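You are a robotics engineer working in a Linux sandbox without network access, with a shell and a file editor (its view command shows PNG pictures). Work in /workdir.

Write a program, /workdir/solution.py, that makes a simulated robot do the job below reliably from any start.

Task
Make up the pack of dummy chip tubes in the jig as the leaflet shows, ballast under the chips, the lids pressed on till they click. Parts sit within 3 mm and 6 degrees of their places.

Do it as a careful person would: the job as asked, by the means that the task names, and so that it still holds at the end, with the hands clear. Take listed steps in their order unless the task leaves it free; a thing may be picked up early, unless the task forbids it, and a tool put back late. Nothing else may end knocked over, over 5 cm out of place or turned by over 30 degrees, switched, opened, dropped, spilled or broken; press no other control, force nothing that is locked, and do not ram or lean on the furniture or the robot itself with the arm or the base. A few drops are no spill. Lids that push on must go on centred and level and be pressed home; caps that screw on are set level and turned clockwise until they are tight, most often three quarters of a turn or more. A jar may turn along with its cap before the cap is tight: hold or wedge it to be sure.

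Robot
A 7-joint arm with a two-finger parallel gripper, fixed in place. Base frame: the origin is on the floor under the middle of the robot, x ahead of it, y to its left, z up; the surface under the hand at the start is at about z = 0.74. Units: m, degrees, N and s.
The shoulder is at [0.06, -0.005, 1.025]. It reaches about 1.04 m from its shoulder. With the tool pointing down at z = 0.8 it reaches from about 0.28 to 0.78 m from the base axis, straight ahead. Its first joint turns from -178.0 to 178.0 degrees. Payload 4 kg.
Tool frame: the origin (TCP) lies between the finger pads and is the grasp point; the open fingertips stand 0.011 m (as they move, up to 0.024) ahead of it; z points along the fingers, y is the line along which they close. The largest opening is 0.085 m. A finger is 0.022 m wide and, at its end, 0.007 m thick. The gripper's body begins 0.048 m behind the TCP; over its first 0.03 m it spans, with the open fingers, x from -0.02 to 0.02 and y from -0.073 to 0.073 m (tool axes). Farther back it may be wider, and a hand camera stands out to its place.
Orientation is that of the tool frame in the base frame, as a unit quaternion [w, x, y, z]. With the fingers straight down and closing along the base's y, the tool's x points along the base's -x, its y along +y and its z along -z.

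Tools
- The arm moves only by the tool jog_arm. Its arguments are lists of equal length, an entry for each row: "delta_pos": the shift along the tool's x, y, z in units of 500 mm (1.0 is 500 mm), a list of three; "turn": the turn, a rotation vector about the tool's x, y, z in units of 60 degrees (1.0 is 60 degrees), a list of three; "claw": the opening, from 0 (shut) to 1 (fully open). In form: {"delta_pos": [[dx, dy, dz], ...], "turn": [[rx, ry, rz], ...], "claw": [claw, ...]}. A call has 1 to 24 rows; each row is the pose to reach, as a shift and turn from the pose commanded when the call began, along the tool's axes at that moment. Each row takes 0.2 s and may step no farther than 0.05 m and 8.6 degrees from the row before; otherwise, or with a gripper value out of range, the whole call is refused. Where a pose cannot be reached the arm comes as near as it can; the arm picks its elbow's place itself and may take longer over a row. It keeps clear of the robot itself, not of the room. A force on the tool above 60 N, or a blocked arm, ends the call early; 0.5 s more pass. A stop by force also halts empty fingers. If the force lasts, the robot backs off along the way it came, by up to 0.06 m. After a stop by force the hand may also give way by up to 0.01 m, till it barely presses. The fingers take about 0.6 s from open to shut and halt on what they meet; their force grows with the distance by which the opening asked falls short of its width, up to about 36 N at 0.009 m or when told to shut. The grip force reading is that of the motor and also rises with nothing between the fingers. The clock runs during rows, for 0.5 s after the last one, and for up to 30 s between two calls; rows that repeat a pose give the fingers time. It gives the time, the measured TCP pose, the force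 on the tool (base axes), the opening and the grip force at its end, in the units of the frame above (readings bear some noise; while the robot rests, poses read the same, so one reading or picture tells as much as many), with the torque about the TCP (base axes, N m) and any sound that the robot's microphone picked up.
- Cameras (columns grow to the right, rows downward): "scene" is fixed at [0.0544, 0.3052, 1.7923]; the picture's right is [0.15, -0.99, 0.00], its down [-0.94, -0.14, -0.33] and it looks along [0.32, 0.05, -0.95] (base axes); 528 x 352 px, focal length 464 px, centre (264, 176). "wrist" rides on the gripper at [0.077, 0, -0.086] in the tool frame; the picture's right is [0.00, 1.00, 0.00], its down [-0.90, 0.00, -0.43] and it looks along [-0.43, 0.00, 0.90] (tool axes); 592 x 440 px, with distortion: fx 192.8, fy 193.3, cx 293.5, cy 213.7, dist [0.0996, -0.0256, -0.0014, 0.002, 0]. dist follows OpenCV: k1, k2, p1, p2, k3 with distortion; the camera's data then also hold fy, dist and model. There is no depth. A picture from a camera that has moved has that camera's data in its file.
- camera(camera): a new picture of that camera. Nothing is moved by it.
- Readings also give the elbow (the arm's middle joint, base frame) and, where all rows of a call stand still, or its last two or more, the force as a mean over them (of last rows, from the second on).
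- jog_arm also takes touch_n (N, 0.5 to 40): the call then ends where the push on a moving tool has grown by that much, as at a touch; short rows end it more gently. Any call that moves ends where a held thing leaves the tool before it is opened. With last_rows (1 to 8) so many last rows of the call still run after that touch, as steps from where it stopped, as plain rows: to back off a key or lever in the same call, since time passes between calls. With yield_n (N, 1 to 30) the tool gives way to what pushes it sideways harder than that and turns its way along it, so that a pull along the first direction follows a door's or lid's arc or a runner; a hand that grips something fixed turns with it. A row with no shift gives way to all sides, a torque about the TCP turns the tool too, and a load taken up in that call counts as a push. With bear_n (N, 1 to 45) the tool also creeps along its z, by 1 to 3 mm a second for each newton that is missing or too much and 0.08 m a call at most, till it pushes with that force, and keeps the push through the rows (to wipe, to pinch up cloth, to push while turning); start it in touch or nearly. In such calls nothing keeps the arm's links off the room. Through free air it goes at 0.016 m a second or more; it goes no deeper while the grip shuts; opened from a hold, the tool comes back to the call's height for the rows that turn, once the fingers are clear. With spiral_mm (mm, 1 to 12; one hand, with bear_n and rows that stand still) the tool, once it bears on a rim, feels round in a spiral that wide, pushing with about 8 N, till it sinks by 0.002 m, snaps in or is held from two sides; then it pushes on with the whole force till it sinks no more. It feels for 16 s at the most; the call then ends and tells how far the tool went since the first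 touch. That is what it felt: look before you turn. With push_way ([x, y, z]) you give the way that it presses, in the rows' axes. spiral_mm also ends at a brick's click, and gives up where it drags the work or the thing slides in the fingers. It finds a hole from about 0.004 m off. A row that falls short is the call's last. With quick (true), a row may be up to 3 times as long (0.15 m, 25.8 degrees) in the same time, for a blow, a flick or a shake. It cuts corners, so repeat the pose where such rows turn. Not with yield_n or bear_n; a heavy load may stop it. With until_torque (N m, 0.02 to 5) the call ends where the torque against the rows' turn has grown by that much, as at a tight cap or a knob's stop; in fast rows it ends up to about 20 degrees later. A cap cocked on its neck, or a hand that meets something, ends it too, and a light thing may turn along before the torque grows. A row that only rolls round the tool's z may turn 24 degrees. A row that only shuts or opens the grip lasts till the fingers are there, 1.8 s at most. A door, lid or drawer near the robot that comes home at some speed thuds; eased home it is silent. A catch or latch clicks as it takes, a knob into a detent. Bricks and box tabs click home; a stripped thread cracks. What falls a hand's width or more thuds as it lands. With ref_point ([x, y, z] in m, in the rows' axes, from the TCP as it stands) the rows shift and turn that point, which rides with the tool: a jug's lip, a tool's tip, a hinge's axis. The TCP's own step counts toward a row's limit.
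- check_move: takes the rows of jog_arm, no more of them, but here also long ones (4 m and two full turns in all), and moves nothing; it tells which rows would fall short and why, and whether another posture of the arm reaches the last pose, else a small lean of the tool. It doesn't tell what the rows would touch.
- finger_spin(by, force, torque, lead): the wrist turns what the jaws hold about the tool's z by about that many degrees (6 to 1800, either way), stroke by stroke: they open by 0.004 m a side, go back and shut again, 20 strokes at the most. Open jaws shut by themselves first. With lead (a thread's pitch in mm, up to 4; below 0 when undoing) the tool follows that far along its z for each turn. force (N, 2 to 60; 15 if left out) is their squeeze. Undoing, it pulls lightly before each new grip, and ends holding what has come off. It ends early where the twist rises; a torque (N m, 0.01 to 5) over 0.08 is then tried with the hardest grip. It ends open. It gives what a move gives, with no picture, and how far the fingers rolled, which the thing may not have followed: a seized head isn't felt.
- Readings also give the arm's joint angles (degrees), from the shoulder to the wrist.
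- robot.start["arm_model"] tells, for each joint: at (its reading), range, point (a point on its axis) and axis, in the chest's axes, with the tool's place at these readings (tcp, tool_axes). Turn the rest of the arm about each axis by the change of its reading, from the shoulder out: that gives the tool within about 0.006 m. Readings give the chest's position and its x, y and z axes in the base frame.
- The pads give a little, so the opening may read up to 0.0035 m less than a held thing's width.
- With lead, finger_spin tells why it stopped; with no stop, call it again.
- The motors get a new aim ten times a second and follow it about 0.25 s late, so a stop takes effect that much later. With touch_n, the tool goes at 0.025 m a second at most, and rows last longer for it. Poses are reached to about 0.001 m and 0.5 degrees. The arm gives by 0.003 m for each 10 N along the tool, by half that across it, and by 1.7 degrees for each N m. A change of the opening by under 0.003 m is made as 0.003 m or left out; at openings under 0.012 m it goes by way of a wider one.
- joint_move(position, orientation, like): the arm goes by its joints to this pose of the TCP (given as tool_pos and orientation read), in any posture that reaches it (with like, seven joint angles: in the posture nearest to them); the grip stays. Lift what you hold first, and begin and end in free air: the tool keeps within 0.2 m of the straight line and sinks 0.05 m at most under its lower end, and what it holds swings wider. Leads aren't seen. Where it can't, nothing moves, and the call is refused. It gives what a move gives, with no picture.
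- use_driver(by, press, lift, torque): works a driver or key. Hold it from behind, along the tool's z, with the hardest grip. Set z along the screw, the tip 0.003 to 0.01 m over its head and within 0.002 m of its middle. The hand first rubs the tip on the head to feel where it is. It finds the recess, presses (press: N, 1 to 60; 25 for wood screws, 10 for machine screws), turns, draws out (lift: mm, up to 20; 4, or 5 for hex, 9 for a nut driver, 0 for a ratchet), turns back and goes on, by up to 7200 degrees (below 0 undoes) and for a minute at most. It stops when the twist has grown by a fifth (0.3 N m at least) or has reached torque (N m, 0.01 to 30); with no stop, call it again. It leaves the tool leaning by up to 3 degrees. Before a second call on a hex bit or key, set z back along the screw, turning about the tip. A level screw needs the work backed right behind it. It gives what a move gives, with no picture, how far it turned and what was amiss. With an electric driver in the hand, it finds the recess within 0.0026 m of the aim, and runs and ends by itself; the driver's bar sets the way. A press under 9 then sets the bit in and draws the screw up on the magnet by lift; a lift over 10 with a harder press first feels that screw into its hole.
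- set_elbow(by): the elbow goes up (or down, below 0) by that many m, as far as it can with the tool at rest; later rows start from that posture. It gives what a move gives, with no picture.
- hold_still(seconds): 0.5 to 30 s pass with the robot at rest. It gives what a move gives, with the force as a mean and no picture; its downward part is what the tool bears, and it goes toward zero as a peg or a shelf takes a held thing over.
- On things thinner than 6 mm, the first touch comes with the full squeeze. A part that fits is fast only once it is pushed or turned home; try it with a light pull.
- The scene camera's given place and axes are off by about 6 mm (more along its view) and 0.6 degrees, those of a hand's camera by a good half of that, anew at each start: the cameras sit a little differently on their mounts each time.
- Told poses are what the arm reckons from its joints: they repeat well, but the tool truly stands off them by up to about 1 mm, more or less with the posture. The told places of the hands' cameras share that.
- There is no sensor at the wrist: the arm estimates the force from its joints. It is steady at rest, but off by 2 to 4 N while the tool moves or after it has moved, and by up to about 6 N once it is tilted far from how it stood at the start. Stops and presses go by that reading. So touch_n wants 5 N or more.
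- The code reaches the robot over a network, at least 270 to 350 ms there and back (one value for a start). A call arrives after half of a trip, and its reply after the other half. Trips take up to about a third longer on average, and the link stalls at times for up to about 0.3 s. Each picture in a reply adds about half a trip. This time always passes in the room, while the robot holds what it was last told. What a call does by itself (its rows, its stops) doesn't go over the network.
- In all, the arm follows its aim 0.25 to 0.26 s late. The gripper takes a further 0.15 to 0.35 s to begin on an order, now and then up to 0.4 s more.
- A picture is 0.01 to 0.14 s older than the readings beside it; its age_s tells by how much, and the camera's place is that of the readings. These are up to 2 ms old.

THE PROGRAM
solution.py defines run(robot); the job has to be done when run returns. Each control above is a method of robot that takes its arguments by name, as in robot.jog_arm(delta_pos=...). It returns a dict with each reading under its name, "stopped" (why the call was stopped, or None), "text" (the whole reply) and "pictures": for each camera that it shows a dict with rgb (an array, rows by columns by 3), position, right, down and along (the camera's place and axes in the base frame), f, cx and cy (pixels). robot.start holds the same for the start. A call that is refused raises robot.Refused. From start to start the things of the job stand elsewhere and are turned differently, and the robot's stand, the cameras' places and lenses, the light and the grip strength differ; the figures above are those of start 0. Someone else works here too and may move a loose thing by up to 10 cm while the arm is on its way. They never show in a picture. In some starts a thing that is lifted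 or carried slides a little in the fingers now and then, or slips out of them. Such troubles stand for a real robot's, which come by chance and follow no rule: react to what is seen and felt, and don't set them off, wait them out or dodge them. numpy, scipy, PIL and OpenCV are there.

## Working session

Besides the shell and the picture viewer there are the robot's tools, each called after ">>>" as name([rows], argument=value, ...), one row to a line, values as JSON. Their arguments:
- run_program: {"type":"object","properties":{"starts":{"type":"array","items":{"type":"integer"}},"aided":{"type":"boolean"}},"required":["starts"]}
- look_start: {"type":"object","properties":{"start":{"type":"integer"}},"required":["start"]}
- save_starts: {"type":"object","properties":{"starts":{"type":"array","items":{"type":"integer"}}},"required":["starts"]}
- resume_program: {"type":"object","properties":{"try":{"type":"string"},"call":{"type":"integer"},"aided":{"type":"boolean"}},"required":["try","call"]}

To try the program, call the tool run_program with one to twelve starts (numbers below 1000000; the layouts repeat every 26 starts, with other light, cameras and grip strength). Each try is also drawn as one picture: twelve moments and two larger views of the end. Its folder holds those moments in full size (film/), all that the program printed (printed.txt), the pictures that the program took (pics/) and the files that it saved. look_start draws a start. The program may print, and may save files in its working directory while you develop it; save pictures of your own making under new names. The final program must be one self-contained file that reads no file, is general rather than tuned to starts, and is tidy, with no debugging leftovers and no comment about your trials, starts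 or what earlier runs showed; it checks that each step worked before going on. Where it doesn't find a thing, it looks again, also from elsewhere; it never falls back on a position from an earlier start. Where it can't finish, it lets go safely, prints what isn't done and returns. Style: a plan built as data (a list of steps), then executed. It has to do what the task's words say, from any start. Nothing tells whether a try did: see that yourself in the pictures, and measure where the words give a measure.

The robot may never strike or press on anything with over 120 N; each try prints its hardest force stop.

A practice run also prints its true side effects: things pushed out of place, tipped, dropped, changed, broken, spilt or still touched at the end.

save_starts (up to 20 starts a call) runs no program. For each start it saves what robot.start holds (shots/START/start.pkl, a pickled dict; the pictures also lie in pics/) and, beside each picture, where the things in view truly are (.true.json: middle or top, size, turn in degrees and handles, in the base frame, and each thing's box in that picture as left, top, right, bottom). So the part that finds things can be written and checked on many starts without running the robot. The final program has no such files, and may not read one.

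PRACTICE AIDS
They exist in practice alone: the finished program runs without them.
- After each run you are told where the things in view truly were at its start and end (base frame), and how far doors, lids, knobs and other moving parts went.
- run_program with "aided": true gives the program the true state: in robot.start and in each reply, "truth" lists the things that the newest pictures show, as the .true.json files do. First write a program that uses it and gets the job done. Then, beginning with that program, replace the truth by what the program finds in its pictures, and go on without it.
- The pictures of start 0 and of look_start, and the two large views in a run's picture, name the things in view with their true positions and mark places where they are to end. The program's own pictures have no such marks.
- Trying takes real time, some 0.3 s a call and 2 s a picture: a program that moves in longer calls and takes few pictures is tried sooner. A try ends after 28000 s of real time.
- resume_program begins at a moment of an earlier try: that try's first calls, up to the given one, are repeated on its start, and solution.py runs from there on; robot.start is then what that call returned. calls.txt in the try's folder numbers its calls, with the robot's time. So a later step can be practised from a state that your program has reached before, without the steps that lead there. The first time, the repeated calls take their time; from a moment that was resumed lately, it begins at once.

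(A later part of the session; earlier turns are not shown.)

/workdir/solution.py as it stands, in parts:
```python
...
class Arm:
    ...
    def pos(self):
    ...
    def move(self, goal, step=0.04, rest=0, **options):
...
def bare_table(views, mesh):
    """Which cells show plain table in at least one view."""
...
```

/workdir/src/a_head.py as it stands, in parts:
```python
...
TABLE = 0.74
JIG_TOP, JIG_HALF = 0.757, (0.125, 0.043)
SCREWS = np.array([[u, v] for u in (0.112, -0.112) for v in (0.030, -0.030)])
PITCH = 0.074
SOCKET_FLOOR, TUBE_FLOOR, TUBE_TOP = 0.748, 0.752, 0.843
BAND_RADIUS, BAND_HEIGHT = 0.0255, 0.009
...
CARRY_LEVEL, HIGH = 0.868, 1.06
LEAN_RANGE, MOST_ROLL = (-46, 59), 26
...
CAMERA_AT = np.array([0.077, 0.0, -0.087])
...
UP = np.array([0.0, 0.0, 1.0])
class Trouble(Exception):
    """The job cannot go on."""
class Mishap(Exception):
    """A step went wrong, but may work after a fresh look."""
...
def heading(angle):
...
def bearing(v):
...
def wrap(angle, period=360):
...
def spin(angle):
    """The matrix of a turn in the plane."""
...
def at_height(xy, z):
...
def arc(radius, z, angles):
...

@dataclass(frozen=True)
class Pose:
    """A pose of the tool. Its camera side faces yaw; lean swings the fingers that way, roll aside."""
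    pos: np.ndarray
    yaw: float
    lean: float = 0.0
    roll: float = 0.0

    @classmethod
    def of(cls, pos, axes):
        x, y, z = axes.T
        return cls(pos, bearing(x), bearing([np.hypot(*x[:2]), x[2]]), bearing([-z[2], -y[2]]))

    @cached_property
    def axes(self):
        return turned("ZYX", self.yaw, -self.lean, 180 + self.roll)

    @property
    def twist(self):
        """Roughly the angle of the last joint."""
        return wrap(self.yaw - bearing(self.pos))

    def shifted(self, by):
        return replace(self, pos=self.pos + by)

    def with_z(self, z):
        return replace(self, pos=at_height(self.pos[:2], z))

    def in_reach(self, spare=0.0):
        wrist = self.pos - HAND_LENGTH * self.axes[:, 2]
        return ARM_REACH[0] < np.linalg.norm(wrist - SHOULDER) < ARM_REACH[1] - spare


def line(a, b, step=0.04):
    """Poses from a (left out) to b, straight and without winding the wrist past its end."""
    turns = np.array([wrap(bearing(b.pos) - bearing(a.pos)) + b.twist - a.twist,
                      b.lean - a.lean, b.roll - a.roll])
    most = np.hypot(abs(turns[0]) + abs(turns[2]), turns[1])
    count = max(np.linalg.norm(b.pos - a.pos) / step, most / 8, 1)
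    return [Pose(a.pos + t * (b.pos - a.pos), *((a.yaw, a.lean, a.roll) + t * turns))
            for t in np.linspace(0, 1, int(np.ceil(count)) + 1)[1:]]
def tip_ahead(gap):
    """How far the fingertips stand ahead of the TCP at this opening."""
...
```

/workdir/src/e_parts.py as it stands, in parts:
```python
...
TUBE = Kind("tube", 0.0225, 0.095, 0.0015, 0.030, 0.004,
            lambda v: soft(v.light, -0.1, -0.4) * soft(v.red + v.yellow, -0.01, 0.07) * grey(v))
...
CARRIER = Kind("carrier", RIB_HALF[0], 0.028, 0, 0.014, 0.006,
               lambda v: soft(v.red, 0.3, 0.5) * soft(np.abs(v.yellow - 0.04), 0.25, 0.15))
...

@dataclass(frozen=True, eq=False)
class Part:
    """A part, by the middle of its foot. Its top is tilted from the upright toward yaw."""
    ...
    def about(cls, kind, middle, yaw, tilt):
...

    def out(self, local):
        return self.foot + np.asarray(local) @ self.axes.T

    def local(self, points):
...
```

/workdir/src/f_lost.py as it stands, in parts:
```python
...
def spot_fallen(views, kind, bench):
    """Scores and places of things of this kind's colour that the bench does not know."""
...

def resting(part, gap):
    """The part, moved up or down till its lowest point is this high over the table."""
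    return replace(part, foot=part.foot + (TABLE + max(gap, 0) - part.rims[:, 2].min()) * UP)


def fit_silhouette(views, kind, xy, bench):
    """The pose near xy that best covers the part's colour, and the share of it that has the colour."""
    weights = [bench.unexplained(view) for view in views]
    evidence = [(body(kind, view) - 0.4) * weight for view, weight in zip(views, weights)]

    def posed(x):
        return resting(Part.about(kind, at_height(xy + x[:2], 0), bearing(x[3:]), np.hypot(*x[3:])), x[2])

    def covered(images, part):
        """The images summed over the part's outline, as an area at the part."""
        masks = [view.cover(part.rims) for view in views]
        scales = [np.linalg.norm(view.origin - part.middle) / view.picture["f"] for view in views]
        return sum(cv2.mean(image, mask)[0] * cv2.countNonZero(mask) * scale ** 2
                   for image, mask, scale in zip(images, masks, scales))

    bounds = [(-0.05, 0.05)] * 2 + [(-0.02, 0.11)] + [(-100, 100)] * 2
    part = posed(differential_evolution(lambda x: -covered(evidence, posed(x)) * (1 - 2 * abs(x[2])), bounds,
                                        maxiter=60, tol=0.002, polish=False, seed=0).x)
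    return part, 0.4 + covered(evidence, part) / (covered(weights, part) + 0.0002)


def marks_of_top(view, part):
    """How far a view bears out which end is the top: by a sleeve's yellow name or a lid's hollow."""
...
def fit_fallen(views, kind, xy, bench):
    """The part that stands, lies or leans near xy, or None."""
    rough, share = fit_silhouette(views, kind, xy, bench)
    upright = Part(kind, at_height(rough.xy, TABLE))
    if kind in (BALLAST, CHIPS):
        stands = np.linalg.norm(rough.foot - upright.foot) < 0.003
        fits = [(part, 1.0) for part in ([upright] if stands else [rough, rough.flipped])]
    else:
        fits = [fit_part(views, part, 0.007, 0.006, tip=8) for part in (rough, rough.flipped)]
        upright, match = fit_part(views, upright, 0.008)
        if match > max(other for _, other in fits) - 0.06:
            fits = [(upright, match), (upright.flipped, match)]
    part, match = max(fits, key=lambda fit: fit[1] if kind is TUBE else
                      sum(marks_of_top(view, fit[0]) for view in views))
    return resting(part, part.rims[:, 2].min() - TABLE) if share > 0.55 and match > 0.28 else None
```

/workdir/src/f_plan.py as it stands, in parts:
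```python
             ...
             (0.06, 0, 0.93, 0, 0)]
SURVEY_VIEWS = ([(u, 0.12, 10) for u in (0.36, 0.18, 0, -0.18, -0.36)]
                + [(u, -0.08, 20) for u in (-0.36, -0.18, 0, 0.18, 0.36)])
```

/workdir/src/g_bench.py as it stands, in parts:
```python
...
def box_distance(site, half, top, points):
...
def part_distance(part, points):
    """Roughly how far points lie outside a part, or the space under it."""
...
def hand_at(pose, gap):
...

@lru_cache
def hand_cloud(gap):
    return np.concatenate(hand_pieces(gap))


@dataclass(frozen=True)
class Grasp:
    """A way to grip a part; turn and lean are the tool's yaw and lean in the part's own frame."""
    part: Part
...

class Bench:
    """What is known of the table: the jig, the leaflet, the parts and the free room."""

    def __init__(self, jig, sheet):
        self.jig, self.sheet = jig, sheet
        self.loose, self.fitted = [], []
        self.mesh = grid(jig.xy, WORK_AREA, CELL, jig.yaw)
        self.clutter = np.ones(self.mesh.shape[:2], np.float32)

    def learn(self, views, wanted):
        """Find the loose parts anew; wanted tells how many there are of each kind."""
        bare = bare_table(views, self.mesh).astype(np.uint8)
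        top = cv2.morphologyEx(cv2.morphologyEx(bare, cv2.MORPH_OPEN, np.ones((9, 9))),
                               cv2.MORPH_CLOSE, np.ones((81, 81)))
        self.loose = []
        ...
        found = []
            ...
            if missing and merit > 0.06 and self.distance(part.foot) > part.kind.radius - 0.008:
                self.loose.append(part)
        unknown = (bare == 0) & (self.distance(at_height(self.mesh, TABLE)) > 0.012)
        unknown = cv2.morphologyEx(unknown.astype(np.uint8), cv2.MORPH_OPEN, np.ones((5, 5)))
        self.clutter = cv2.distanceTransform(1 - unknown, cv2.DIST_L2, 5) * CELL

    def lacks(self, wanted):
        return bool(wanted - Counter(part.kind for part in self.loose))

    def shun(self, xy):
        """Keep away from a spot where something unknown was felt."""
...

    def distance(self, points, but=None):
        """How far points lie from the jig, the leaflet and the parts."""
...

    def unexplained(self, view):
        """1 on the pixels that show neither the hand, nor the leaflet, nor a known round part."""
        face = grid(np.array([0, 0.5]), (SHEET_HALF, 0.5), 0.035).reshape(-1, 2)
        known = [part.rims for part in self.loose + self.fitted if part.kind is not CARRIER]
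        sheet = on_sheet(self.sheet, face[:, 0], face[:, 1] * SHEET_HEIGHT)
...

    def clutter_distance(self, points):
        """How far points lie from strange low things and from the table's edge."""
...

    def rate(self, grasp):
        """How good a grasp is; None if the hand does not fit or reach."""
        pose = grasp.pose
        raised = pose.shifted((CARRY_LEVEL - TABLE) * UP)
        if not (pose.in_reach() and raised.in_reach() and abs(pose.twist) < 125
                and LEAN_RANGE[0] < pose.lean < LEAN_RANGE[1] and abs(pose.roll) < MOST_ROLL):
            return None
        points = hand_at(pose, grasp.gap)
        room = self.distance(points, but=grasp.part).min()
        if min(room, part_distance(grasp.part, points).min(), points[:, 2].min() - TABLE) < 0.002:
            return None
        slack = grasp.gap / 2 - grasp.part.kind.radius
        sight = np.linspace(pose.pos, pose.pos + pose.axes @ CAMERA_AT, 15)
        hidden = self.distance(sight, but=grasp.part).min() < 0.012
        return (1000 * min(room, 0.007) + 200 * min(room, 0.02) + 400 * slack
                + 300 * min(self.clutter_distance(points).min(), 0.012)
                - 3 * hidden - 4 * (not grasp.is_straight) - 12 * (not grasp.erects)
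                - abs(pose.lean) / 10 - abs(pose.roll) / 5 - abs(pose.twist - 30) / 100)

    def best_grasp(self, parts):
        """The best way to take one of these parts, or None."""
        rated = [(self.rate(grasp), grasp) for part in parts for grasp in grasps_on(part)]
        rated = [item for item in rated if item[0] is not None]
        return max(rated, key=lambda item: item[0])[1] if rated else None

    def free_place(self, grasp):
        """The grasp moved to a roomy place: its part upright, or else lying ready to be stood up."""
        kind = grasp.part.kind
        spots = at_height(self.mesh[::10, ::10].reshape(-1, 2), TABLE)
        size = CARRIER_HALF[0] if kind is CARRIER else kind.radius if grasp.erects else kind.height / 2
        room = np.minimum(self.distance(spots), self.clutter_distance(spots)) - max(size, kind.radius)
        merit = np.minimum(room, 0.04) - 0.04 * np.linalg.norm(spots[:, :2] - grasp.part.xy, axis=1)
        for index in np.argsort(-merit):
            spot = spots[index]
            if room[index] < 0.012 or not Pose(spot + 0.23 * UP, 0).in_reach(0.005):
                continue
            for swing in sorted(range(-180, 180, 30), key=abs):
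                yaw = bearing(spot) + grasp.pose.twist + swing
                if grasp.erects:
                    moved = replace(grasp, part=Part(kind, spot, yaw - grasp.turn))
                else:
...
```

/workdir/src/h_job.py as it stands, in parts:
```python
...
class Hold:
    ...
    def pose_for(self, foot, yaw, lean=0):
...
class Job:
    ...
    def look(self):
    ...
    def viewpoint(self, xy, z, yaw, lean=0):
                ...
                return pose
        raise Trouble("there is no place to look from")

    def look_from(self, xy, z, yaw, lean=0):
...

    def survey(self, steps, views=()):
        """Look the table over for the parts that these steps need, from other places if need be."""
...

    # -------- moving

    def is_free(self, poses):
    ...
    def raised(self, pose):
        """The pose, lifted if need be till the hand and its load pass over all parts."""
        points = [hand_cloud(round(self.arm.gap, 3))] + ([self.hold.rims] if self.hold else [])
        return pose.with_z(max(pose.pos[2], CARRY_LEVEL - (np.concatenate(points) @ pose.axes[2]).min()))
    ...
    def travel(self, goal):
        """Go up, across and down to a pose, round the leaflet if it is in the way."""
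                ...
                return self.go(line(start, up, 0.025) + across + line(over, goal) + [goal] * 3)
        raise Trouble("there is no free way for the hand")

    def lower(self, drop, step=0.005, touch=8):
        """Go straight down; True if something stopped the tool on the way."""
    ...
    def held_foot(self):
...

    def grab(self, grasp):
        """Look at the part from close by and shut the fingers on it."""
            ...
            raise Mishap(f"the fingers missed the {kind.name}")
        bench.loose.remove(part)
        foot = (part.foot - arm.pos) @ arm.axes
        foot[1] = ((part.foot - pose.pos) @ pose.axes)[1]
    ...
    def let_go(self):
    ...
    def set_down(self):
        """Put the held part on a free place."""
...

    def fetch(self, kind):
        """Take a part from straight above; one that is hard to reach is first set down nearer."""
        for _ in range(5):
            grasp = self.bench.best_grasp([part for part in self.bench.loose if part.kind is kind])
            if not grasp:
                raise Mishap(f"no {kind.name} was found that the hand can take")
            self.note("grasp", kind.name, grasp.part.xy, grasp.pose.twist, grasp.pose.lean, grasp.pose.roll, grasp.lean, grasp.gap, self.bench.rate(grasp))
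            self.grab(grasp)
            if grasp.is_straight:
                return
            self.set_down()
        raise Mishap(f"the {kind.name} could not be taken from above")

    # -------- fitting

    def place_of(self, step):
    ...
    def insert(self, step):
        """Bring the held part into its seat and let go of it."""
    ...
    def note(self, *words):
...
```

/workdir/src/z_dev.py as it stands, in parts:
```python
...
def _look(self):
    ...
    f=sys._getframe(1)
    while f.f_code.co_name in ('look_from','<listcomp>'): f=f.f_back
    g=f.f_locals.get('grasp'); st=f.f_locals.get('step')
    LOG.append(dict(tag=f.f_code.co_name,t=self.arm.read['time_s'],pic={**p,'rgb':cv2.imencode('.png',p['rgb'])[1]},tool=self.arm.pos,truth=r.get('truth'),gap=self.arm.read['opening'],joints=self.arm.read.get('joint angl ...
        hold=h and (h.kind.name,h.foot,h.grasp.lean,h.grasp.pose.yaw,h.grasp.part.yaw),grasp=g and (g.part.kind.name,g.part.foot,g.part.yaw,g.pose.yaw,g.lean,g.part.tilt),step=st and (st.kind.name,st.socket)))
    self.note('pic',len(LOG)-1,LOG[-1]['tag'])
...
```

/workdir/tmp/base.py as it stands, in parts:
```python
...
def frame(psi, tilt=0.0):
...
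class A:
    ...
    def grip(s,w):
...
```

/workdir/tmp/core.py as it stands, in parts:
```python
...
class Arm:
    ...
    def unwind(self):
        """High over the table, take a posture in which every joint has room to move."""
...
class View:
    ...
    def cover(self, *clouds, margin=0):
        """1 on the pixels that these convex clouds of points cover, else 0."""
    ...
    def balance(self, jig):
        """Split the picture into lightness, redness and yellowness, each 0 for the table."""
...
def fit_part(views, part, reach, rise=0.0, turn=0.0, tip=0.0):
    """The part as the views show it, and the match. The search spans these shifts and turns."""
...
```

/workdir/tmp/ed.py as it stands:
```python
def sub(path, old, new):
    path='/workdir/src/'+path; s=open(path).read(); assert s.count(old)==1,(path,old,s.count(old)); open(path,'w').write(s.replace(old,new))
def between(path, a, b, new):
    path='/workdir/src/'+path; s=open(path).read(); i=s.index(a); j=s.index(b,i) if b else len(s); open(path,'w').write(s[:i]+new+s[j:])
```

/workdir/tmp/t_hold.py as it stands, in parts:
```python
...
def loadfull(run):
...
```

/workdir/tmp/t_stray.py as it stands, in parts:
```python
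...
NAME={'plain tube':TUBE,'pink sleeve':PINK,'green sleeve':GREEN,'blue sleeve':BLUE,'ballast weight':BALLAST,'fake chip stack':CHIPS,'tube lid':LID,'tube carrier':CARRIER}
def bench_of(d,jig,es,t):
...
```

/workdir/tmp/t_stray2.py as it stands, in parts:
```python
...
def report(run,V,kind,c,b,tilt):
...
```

View /workdir/tmp/a.png

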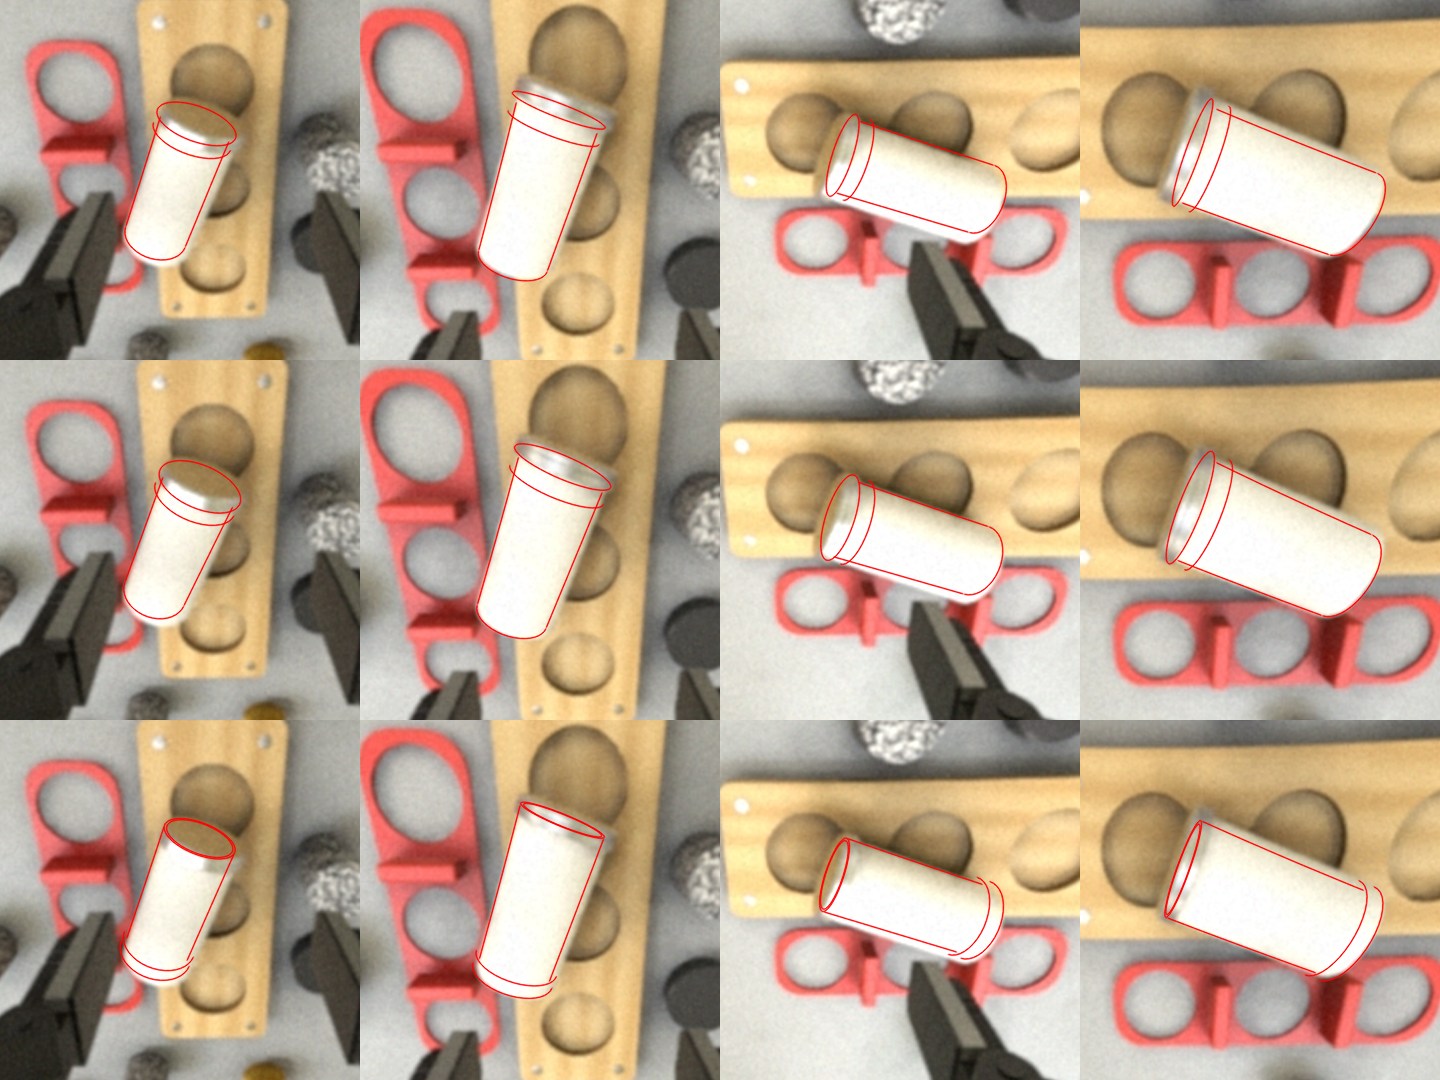

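```bash
cd /workdir && python3 - <<'E'
import sys,re; sys.path.insert(0,'tmp')
from ed import *
sub('a_head.py','PITCH = 0.074\n','PITCH, SOCKET_RADIUS = 0.074, 0.028\n')
between('e_parts.py','    @cached_property\n    def rims','    def out(self, local):\n        return self.foot','''    @property
    def skin(self):
        return self.out(rings(self.kind))

''')
sub('e_parts.py','''@dataclass(frozen=True, eq=False)
class Part:''','''@lru_cache
def rings(kind):
    """Points on the side of a round part, from the middle of its foot."""
    return np.concatenate([arc(kind.radius, z, range(0, 360, 20)) for z in np.linspace(0, kind.height, 5)])


@dataclass(frozen=True, eq=False)
class Part:''')
between('f_lost.py','def resting','def fit_silhouette','')
sub('f_lost.py','''        return resting(Part.about(kind, at_height(xy + x[:2], 0), bearing(x[3:]), np.hypot(*x[3:])), x[2])
''','''        part = Part.about(kind, at_height(xy + x[:2], 0), bearing(x[3:]), np.hypot(*x[3:]))
        return replace(part, foot=part.foot + (max(x[2], 0) - bench.gap_under(part)) * UP)
''')
sub('f_lost.py','view.cover(part.rims)','view.cover(part.skin)')
between('f_lost.py','        fits = [fit_part(views, part, 0.007',None,'''        fits = [fit_part(views, fit_part(views, part, 0.007, 0.007, tip=8)[0], 0.004, 0.004, tip=4)
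                for part in (rough, rough.flipped)]
        part, match = max(fits, key=lambda fit: fit[1])
        upright, upright_match = fit_part(views, upright, 0.008)
        if upright_match > match - 0.07:
            part, match = upright, upright_match
    if share < 0.55 or match < 0.28:
        return None
    if kind is TUBE:
        return part
    return max(part, part.flipped, key=lambda way: sum(marks_of_top(view, way) for view in views))
''')
sub('f_lost.py','''        fits = [(part, 1.0) for part in ([upright] if stands else [rough, rough.flipped])]
''','''        part, match = upright if stands else rough, share
''')
sub('g_bench.py','known = [part.rims for','known = [part.skin for')
sub('g_bench.py','''    def unexplained(''','''    def gap_under(self, part):
        """How far a round part could sink before it meets the table or the jig."""
        points = part.skin
        u, v = np.abs(self.jig.local(points[:, :2])).T
        in_socket = np.hypot(np.minimum(u, np.abs(u - PITCH)), v) < SOCKET_RADIUS
        floor = np.select([in_socket, (u < JIG_HALF[0]) & (v < JIG_HALF[1])], [SOCKET_FLOOR, JIG_TOP], TABLE)
        return (points[:, 2] - floor).min()

    def unexplained(''')
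between('g_bench.py','@dataclass(frozen=True)\nclass Grasp','class Bench','''@dataclass(frozen=True)
class Grasp:
    """A way to grip a part. Turn, lean and the contact's height count in the part's own frame."""
    part: Part
    turn: float
    lean: float
    contact: float
    gap: float
    bite: float = 0.008
    rib: int = 0

    @cached_property
    def pose(self):
        pose = Pose.of(self.part.out([self.rib * PITCH / 2, 0, self.contact]),
                       self.part.axes @ Pose(0, self.turn, self.lean).axes)
        return pose.shifted((self.bite - tip_ahead(2 * self.part.kind.radius)) * pose.axes[:, 2])

    @property
    def erects(self):
        """Whether the part can be set down upright from this grip."""
        return LEAN_RANGE[0] < self.lean < LEAN_RANGE[1] and self.contact > self.part.kind.height / 2

    @property
    def is_straight(self):
        """Whether it is a grip from straight above on a standing part, as fitting needs it."""
        return self.lean == 0 and self.part.tilt == 0


def grasps_on(part):
    """The grasps that are worth rating."""
    kind, outward = part.kind, bearing(part.xy) - part.yaw
    gaps = 2 * (kind.radius + np.array([0.005, 0.009, 0.013]))

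    def high(lean):
        return max(kind.height - kind.grip_depth + 0.008, 0.004 + np.abs(heading(lean)) @ (0.008, 0.011))

    if not part.tilt:
        ways = product((90, -90), (1, -1)) if kind is CARRIER else product(outward + np.arange(-120, 121, 10), [0])
        return [Grasp(part, turn, lean, high(lean), gap, rib=rib)
                for (turn, rib), lean, gap in product(ways, (0, 10, 20, 30, 40, 50, 58), gaps[:2])
                if lean == 0 or abs(wrap(turn - outward)) < 65]
    cos, sin = heading(part.tilt)
    ways = [(turn, wrap(lean + bearing([cos, sin * heading(turn)[0]])))
            for turn, lean in product(range(0, 360, 10), (-42, -35, -20, 0, 15, 30, 42, 48, 55))]
    return [Grasp(part, turn, lean, contact, gap, bite)
            for (turn, lean), gap, bite in product(ways, gaps, (0.008, 0.004))
            for contact in (high(lean), kind.height / 2, kind.height - high(lean))]


''')
between('g_bench.py','    def rate(self','    def free_place','''    def rate(self, grasp):
        """How good a grasp is; None if the hand does not fit or reach."""
        part, pose = grasp.part, grasp.pose
        raised = pose.shifted((CARRY_LEVEL - TABLE) * UP)
        if not (abs(pose.roll) < MOST_ROLL and LEAN_RANGE[0] < pose.lean < LEAN_RANGE[1]
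                and abs(pose.twist) < 125 and pose.in_reach() and raised.in_reach()):
            return None
        points = hand_at(pose, grasp.gap)
        if part_distance(part, points).min() < 0.002:
            return None
        if part.tilt:
            points = np.concatenate([points, hand_at(pose, 2 * part.kind.radius)])
        room = self.distance(points, but=part).min()
        if min(room, points[:, 2].min() - TABLE) < 0.002:
            return None
        sight = np.linspace(pose.pos, pose.pos + pose.axes @ CAMERA_AT, 15)
        hidden = self.distance(sight, but=part).min() < 0.012
        return (1000 * min(room, 0.007) + 200 * min(room, 0.02) + 400 * (grasp.gap / 2 - part.kind.radius)
                + 300 * min(self.clutter_distance(points).min(), 0.012) - 1000 * (0.008 - grasp.bite)
                - 3 * hidden - 4 * (not grasp.is_straight) - 12 * (not grasp.erects)
                - abs(pose.lean) / 10 - abs(pose.roll) / 5 - abs(pose.twist - 30) / 100)

    def best_grasp(self, parts):
        """The best way to take one of these parts, or None."""
        rated = [(self.rate(grasp), grasp) for part in parts for grasp in grasps_on(part)]
        rated = [item for item in rated if item[0] is not None]
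        return max(rated, key=lambda item: item[0])[1] if rated else None

    def next_grasp(self, kind):
        """A grasp on a part that fell on the jig, else on one of this kind, or on what blocks it."""
        parts = [part for part in self.loose if part.tilt and
                 box_distance(self.jig, JIG_HALF, HIGH, part.skin).min() < -0.003]
        parts = parts or [part for part in self.loose if part.kind is kind]
        grasp = self.best_grasp(parts)
        if grasp or not parts:
            return grasp
        skin = np.concatenate([part.skin for part in parts])
        others = [(part_distance(other, skin).min(), other) for other in self.loose if other not in parts]
        near = [other for gap, other in sorted(others, key=lambda item: item[0]) if gap < 0.04]
        return next(filter(None, (self.best_grasp([other]) for other in near)), None)

''')
sub('h_job.py','''    @cached_property
    def rims(self):
        """Points round both ends of the part, in the tool frame."""
        ends = [arc(self.kind.radius, z, range(0, 360, 45)) for z in (0, self.kind.height)]
        return self.foot + np.concatenate(ends) @ Pose(0, 0, self.grasp.lean).axes
''','''    @cached_property
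    def skin(self):
        """Points on the part, in the tool frame."""
        return self.foot + rings(self.kind) @ Pose(0, 0, self.grasp.lean).axes
''')
sub('h_job.py','[self.hold.rims]','[self.hold.skin]')
between('h_job.py','    def survey(','    # -------- moving','''    def look_round(self, places):
        """Views from those of these places that the arm gets to."""
        views = []
        for place in places:
            try:
                views.append(self.look_from(*place))
            except Mishap:
                self.arm.unwind()
        return views

    def examine(self, kind, xy):
        """Look closely how a part lies near xy and enter it on the bench; None if it is not there."""
        spots = [xy + spin(bearing(xy)) @ shift for shift in CLOSE_VIEWS]
        views = self.look_round((spot, 0.88, bearing(spot), 10) for spot in spots)
        part = fit_fallen(views, kind, xy, self.bench) if len(views) > 2 else None
        self.note("examine", kind.name, xy, part and (part.middle, round(part.yaw), round(part.tilt, 1)))
        if part:
            self.bench.loose.append(part)
        return part

    def survey(self, steps, views=()):
        """Look the table over for the parts that these steps need, from other places if need be."""
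        bench, wanted = self.bench, Counter(step.kind for step in steps)
        known = bench.loose
        for shift, turn in ((0, 0), (0.09, 50), (-0.09, -50)):
            spots = [(bench.jig.out([u + shift, v + shift / 2]), lean) for u, v, lean in SURVEY_VIEWS]
            fresh = self.look_round((xy, 0.96, bearing(xy) + turn, lean) for xy, lean in spots)
            views = [*views, *fresh]
            bench.learn(views, wanted)
            self.note("survey", len(bench.loose), len(steps))
            for part in bench.newcomers(known):
                bench.loose.remove(part)
                self.examine(part.kind, part.xy)
            for kind in bench.missing(wanted):
                for _, xy in spot_fallen(views, kind, bench)[:4]:
                    if kind in bench.missing(wanted):
                        self.examine(kind, xy)
            if not bench.missing(wanted):
                return
            views = fresh

''')
between('g_bench.py','    def lacks','    def shun','''    def missing(self, wanted):
        return wanted - Counter(part.kind for part in self.loose)

    def newcomers(self, known):
        """The round parts that do not stand where they were known to stand."""
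        def stays(part):
            return any(old.kind is part.kind and np.linalg.norm(old.foot - part.foot) < 0.004 for old in known)

        return [part for part in self.loose if known and part.kind is not CARRIER and not stays(part)]

''')
sub('f_plan.py','SURVEY_VIEWS =','CLOSE_VIEWS = [(0, -0.1), (0.1, 0), (0, 0.1), (-0.02, 0)]\nSURVEY_VIEWS =')
between('h_job.py','    def grab(','        pose = grasp.pose\n','''    def aim_anew(self, grasp):
        """Look at the grasp's part from close by and go over it; gives the grasp as it is then."""
        bench, part = self.bench, grasp.part
        if part.tilt:
            bench.loose.remove(part)
            seen = self.examine(part.kind, part.xy)
            grasp = seen and bench.best_grasp([seen])
            if not grasp:
                raise Mishap(f"the fallen {part.kind.name} cannot be taken")
        self.arm.gap = grasp.gap
        self.travel(self.raised(grasp.pose))
        if part.tilt:
            return grasp
        seen, match = fit_part([self.look()], part, 0.008, turn=5 * (part.kind is CARRIER))
        self.note("see", part.kind.name, match, seen.foot - part.foot)
        bench.loose.remove(part)
        if match < 0.2:
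            raise Mishap(f"the {part.kind.name} is not where it was")
        bench.loose.append(seen)
        return replace(grasp, part=seen)

    def grab(self, grasp):
        """Go down to a part and shut the fingers on it."""
        arm, part, kind = self.arm, grasp.part, grasp.part.kind
        self.bench.loose.remove(part)
''')
sub('h_job.py','''        bench.loose.remove(part)
        foot =''','''        foot =''')
between('h_job.py','    def fetch(','    # -------- fitting','''    def fetch(self, kind):
        """Take a standing part from straight above, after any moves that make this possible."""
        for _ in range(8):
            grasp = self.bench.next_grasp(kind)
            if not grasp:
                raise Mishap(f"no {kind.name} was found that the hand can take")
            grasp = self.aim_anew(grasp)
            self.note("grasp", grasp.part.kind.name, grasp.part.xy, grasp.part.tilt, 'pose', grasp.pose.twist, grasp.pose.lean, grasp.pose.roll, 'lean', grasp.lean, grasp.contact, grasp.bite, grasp.gap, self.bench.rate(grasp))
            self.grab(grasp)
            if grasp.is_straight and grasp.part.kind is kind:
                return
            self.set_down()
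        raise Mishap(f"the {kind.name} could not be taken from above")

''')
E
sed -n '/def grab/,/def let_go/p' src/h_job.py; sh mk.sh; cd tmp; python3 t_stray2.py
```

```text
    def grab(self, grasp):
        """Go down to a part and shut the fingers on it."""
        arm, part, kind = self.arm, grasp.part, grasp.part.kind
        self.bench.loose.remove(part)
        pose = grasp.pose
        above = pose.with_z(arm.aim.pos[2])
        self.go(line(arm.aim, above) + [above])
        if self.lower(above.pos[2] - pose.pos[2]):
            raise Mishap(f"the hand met something on its way to the {kind.name}")
        self.go([pose] * 2)
        arm.heard = ""
        arm.set_gap(2 * kind.radius - kind.squeeze)
        if "crack" in arm.heard:
            arm.set_gap(grasp.gap)
            raise Trouble(f"the {kind.name} cracked in the fingers")
        view = self.look()
        seen, match = fit_part([view], part, 0.012)
        offset = abs((seen.xy - part.xy) @ heading(pose.yaw))
        self.note("held", offset * 1000, match, arm.read["opening"], arm.read["gripper_force"])
        too_wide = arm.read["opening"] > 2 * kind.radius + 0.002
        if not self.grips() or too_wide or (grasp.is_straight and match > 0.25 and offset > 0.005):
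            arm.set_gap(grasp.gap)
            raise Mishap(f"the fingers missed the {kind.name}")
        foot = (part.foot - arm.pos) @ arm.axes
        foot[1] = ((part.foot - pose.pos) @ pose.axes)[1]
        self.hold = Hold(grasp, foot, view)

    def let_go(self):
1506 solution.py
021_start0 pink sleeve 90 | [ 0.9 -1.2  0.3] 343 91 | sil 0.86 tilt 90 0.44 0.45 0.50 0.50 0.17
021_start0 tube 92 | [-0.1 -0.7  1.8] 132 91 | sil 0.88 tilt 90 0.35 0.35 0.42 0.42 0.14
021_start0 lid 180 | [ 0.3 -0.4  0. ] 180 180 | sil 0.89 tilt 0 0.54 0.53 0.49 0.56 0.51
021_start1 tube 92 | [ 0.1 -0.3  0.1] -154 92 | sil 0.92 tilt 91 0.47 0.47 0.39 0.39 0.13
021_start1 lid 180 | [0.1 0.5 0. ] 180 180 | sil 0.98 tilt 1 0.52 0.56 0.52 0.56 0.50
021_start10 tube 92 | [-0.8  0.   1.2] -97 92 | sil 0.85 tilt 90 0.44 0.44 0.32 0.35 0.11
021_start10 tube 92 | [-0.2 -1.   0.6] -73 92 | sil 0.90 tilt 90 0.34 0.34 0.44 0.44 0.14
021_start10 lid 180 | [0.3 0.3 0. ] 180 180 | sil 0.94 tilt 0 0.58 0.59 0.56 0.56 0.55
021_start12 tube 90 | [-0.7  0.2  0.4] -86 90 | sil 0.93 tilt 90 0.32 0.32 0.45 0.45 0.13
021_start12 tube 92 | [-1.5 -0.5 -0.5] -125 92 | sil 0.90 tilt 89 0.35 0.37 0.44 0.44 0.13
021_start12 lid 180 | [-0.7  0.6  0. ] 180 180 | sil 0.93 tilt 1 0.44 0.47 0.43 0.50 0.45
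021_start18 tube 92 | [-0.4 -1.5  1.5] -108 93 | sil 0.87 tilt 90 0.36 0.37 0.46 0.46 0.13
021_start18 pink sleeve 90 | [ 0.1 -1.6  0.3] 275 91 | sil 0.73 tilt 90 0.57 0.58 0.55 0.56 0.17
021_start18 lid 180 | [-0.2 -1.1 -0.8] 41 174 | sil 0.93 tilt 1 0.51 0.51 0.47 0.46 0.44
019_start15 tube 13 | None | sil 0.64 tilt 83 0.15 0.14 0.16 0.17 0.22
019_start14 tube 90 | [ 0.7 -1.1  1.1] -66 91 | sil 0.92 tilt 90 0.42 0.42 0.49 0.49 0.15
```

```bash
cd /workdir && python3 - <<'E'
import sys,re; sys.path.insert(0,'tmp')
from ed import *
between('g_bench.py','    def gap_under','    def unexplained','''    def gap_under(self, points):
        """How far points keep off the table and the jig with its sockets; below 0 if they sink in."""
        u, v = np.abs(self.jig.local(points[:, :2])).T
        in_socket = np.minimum(SOCKET_RADIUS - np.hypot(np.minimum(u, np.abs(u - PITCH)), v),
                               points[:, 2] - SOCKET_FLOOR)
        off_jig = np.maximum(box_distance(self.jig, JIG_HALF, JIG_TOP, points), in_socket)
        return np.minimum(off_jig, points[:, 2] - TABLE).min()

''')
sub('a_head.py','0.074, 0.028\n','0.074, 0.027\n')
sub('f_lost.py','(max(x[2], 0) - bench.gap_under(part)) * UP)','(TABLE + max(x[2], 0) - part.skin[:, 2].min()) * UP)')
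between('f_lost.py','    bounds = [','    return part, 0.4','''    def misfit(x):
        part = posed(x)
        gap = bench.gap_under(part.skin)
        return -covered(evidence, part) * (1 - 2 * max(gap, -10 * gap))

    bounds = [(-0.05, 0.05)] * 2 + [(-0.02, 0.11)] + [(-100, 100)] * 2
    searches = [differential_evolution(misfit, bounds, maxiter=50, popsize=10, tol=0.002, polish=False, seed=seed)
                for seed in range(3)]
    part = posed(min(searches, key=lambda search: search.fun).x)
''')
sub('g_bench.py','''        bare = bare_table(views, self.mesh).astype(np.uint8)
        top = cv2.morphologyEx(cv2.morphologyEx(bare, cv2''','''        self.bare = bare_table(views, self.mesh).astype(np.uint8)
        top = cv2.morphologyEx(cv2.morphologyEx(self.bare, cv2''')
sub('g_bench.py','''                self.loose.append(part)
        unknown = (bare == 0)''','''                self.loose.append(part)

    def map_clutter(self):
        """Mark what is neither bare table nor a known thing."""
        unknown = (self.bare == 0)''')
sub('g_bench.py','''        self.clutter = np.ones(self.mesh.shape[:2], np.float32)
''','''        self.bare = self.clutter = np.ones(self.mesh.shape[:2], np.float32)
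''')
sub('g_bench.py','''        return [part for part in self.loose if known and part.kind is not CARRIER and not stays(part)]
''','''        return [part for part in self.loose if part.kind is not CARRIER and not stays(part)]
''')
between('h_job.py','        known = bench.loose\n','            for kind in bench.missing','''        known, disturbed = bench.loose, not views
        for shift, turn in ((0, 0), (0.09, 50), (-0.09, -50)):
            spots = [(bench.jig.out([u + shift, v + shift / 2]), lean) for u, v, lean in SURVEY_VIEWS]
            fresh = self.look_round((xy, 0.96, bearing(xy) + turn, lean) for xy, lean in spots)
            views = [*views, *fresh]
            bench.learn(views, wanted)
            self.note("survey", len(bench.loose), len(steps))
            doubtful = bench.newcomers(known) if disturbed else []
            bench.loose = [part for part in bench.loose if part not in doubtful]
            for part in doubtful:
                self.examine(part.kind, part.xy)
''')
sub('h_job.py','''            if not bench.missing(wanted):
                return
''','''            bench.map_clutter()
            if not bench.missing(wanted):
                return
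''')
sub('h_job.py','raise Trouble("there is no place to look from")','raise Mishap("there is no place to look from")')
sub('h_job.py','raise Trouble("there is no free way for the hand")','raise Mishap("there is no free way for the hand")')
sub('h_job.py','''                self.set_down()
        self.arm.move(self.arm.aim.with_z(max''','''                self.set_down()
        if self.hold:
            self.lower(self.arm.aim.pos[2] - TABLE)
            self.let_go()
        self.arm.move(self.arm.aim.with_z(max''')
sub('z_dev.py',"('look_from','<listcomp>')","('look_from','<listcomp>','look_round')")
sub('z_dev.py',"step=st and","about=(f.f_locals['kind'].name,f.f_locals['xy']) if f.f_code.co_name=='examine' else None,bench=self.bench and [[(q.kind.name,q.foot,q.yaw,q.tilt) for q in l] for l in (self.bench.loose,self.bench.fitted)],step=st and")
E
cat > tmp/drop_hook.py <<'E'

_insert=Job.insert; DROPPED=set(); RNG=[]
def insert(self, step):
    if not RNG: RNG.append(np.random.default_rng(int(abs(self.robot.start['pictures']['scene']['position'][0])*1e7)+DROP_SEED))
    rng=RNG[0]; arm=self.arm
    if step not in DROPPED and not DROPPED.add(step) and rng.random()<DROP_P.get(step.kind.name.split()[-1],0):
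        over=rng.random()<DROP_OVER
        for k in range(80):
            if over: pose=self.hold.pose_for(at_height(self.place_of(step).xy+rng.uniform(-0.014,0.014,2),step.rim+rng.uniform(0.015,0.05)),self.bench.jig.yaw+step.turn,rng.uniform(-20,20))
            else: pose=self.hold.pose_for(at_height(self.held_foot()[:2],rng.uniform(0.78,0.85)),arm.aim.yaw+rng.uniform(-60,60)*(k>5),rng.choice([-1,1,1])*rng.uniform(20,45))
            if pose.in_reach() and self.raised(pose).in_reach() and self.is_free([pose]) and self.bench.distance(pose.pos+self.hold.skin@pose.axes.T).min()>0.003: break
        else: return _insert(self,step)
        self.travel(pose); self.let_go(); self.robot.hold_still(seconds=1)
        raise Mishap('FORCED '+('over the jig' if over else 'at the lift'))
    return _insert(self,step)
Job.insert=insert
E
cat > mkd.sh <<'E'
cd /workdir; (cat src/[a-z]_*.py; echo "$1"; cat tmp/drop_hook.py) > solution.py; python3 -m py_compile solution.py; python3 -m pyflakes solution.py 2>/dev/null
E
sh mkd.sh "DROP_SEED=0; DROP_OVER=0.3; DROP_P=dict(tube=0.6,sleeve=0.6,ballast=0.35,stack=0.35,lid=0.4,carrier=0)"; cd tmp; python3 t_stray2.py | tail -7
```

```text
021_start12 tube 92 | [-1.5 -0.5 -0.6] -125 92 | sil 0.90 tilt 90 0.35 0.38 0.44 0.44 0.13
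021_start12 lid 180 | [-0.7  0.8  0. ] 180 180 | sil 0.93 tilt 0 0.46 0.49 0.38 0.38 0.45
021_start18 tube 92 | [-0.3 -1.5  1.6] -108 93 | sil 0.87 tilt 91 0.36 0.36 0.45 0.45 0.13
021_start18 pink sleeve 90 | [ 0.2 -1.6  0.3] 275 91 | sil 0.73 tilt 90 0.58 0.58 0.55 0.56 0.17
021_start18 lid 180 | [-0.4 -1.4  0. ] 180 180 | sil 0.93 tilt 0 0.50 0.51 0.46 0.46 0.44
019_start15 tube 13 | None | sil 0.64 tilt 97 0.16 0.16 0.16 0.17 0.22
019_start14 tube 90 | [ 0.7 -1.1  1.1] -66 91 | sil 0.92 tilt 90 0.41 0.41 0.48 0.49 0.15
```

```bash
cd /workdir && python3 - <<'E'
import sys,re; sys.path.insert(0,'tmp')
from ed import *
between('f_lost.py','    bounds = [','    part = posed(min','''    bounds = [(-0.05, 0.05)] * 2 + [(-0.02, 0.11)]
    searches = [differential_evolution(misfit, bounds + [(-tilt, tilt)] * 2, maxiter=50, popsize=10,
                                       tol=0.002, polish=False, seed=tilt) for tilt in (25, 90, 100)]
''')
E
cat > tmp/t_one.py <<'E'
from t_stray2 import *
run,rng='019_start15',range(19,23)
d,jig=loadfull(run); es=[d['log'][i] for i in rng]; t=[t for t in es[1]['truth'] if t.get('tilt',0)>3 and t['name'] in NAME][0]
_de=core.differential_evolution
def de(*a,**k):
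    r=_de(*a,**k); print(r.x,r.fun*1e6,r.nfev); return r
core.differential_evolution=de
t0=time.time()
report(run,[e['view'].balance(jig) for e in es],TUBE,np.array(t['centre']),bench_of(d,jig,es,t),t['tilt']); print(time.time()-t0)
E
cd tmp; python3 t_one.py
```

```text
[ -0.017   0.011   0.008   5.792 -12.862] -7154.837618283613 1650
[ -0.017   0.011   0.008   5.538 -12.628] -7140.344933042312 1800
[-0.017 -0.007  0.008 -9.377 97.035] -5492.5870973299725 2550
019_start15 tube 13 | [-1.   0.2  0.7] -69 13 | sil 0.81 tilt 14 0.44 0.44 0.26 0.27 0.22
7.975804328918457
```

```bash
cd /workdir && sh mkd.sh "DROP_SEED=0; DROP_OVER=0.3; DROP_P=dict(tube=0.6,sleeve=0.6,ballast=0.35,stack=0.35,lid=0.4,carrier=0)"
```

```text
(no output)
```

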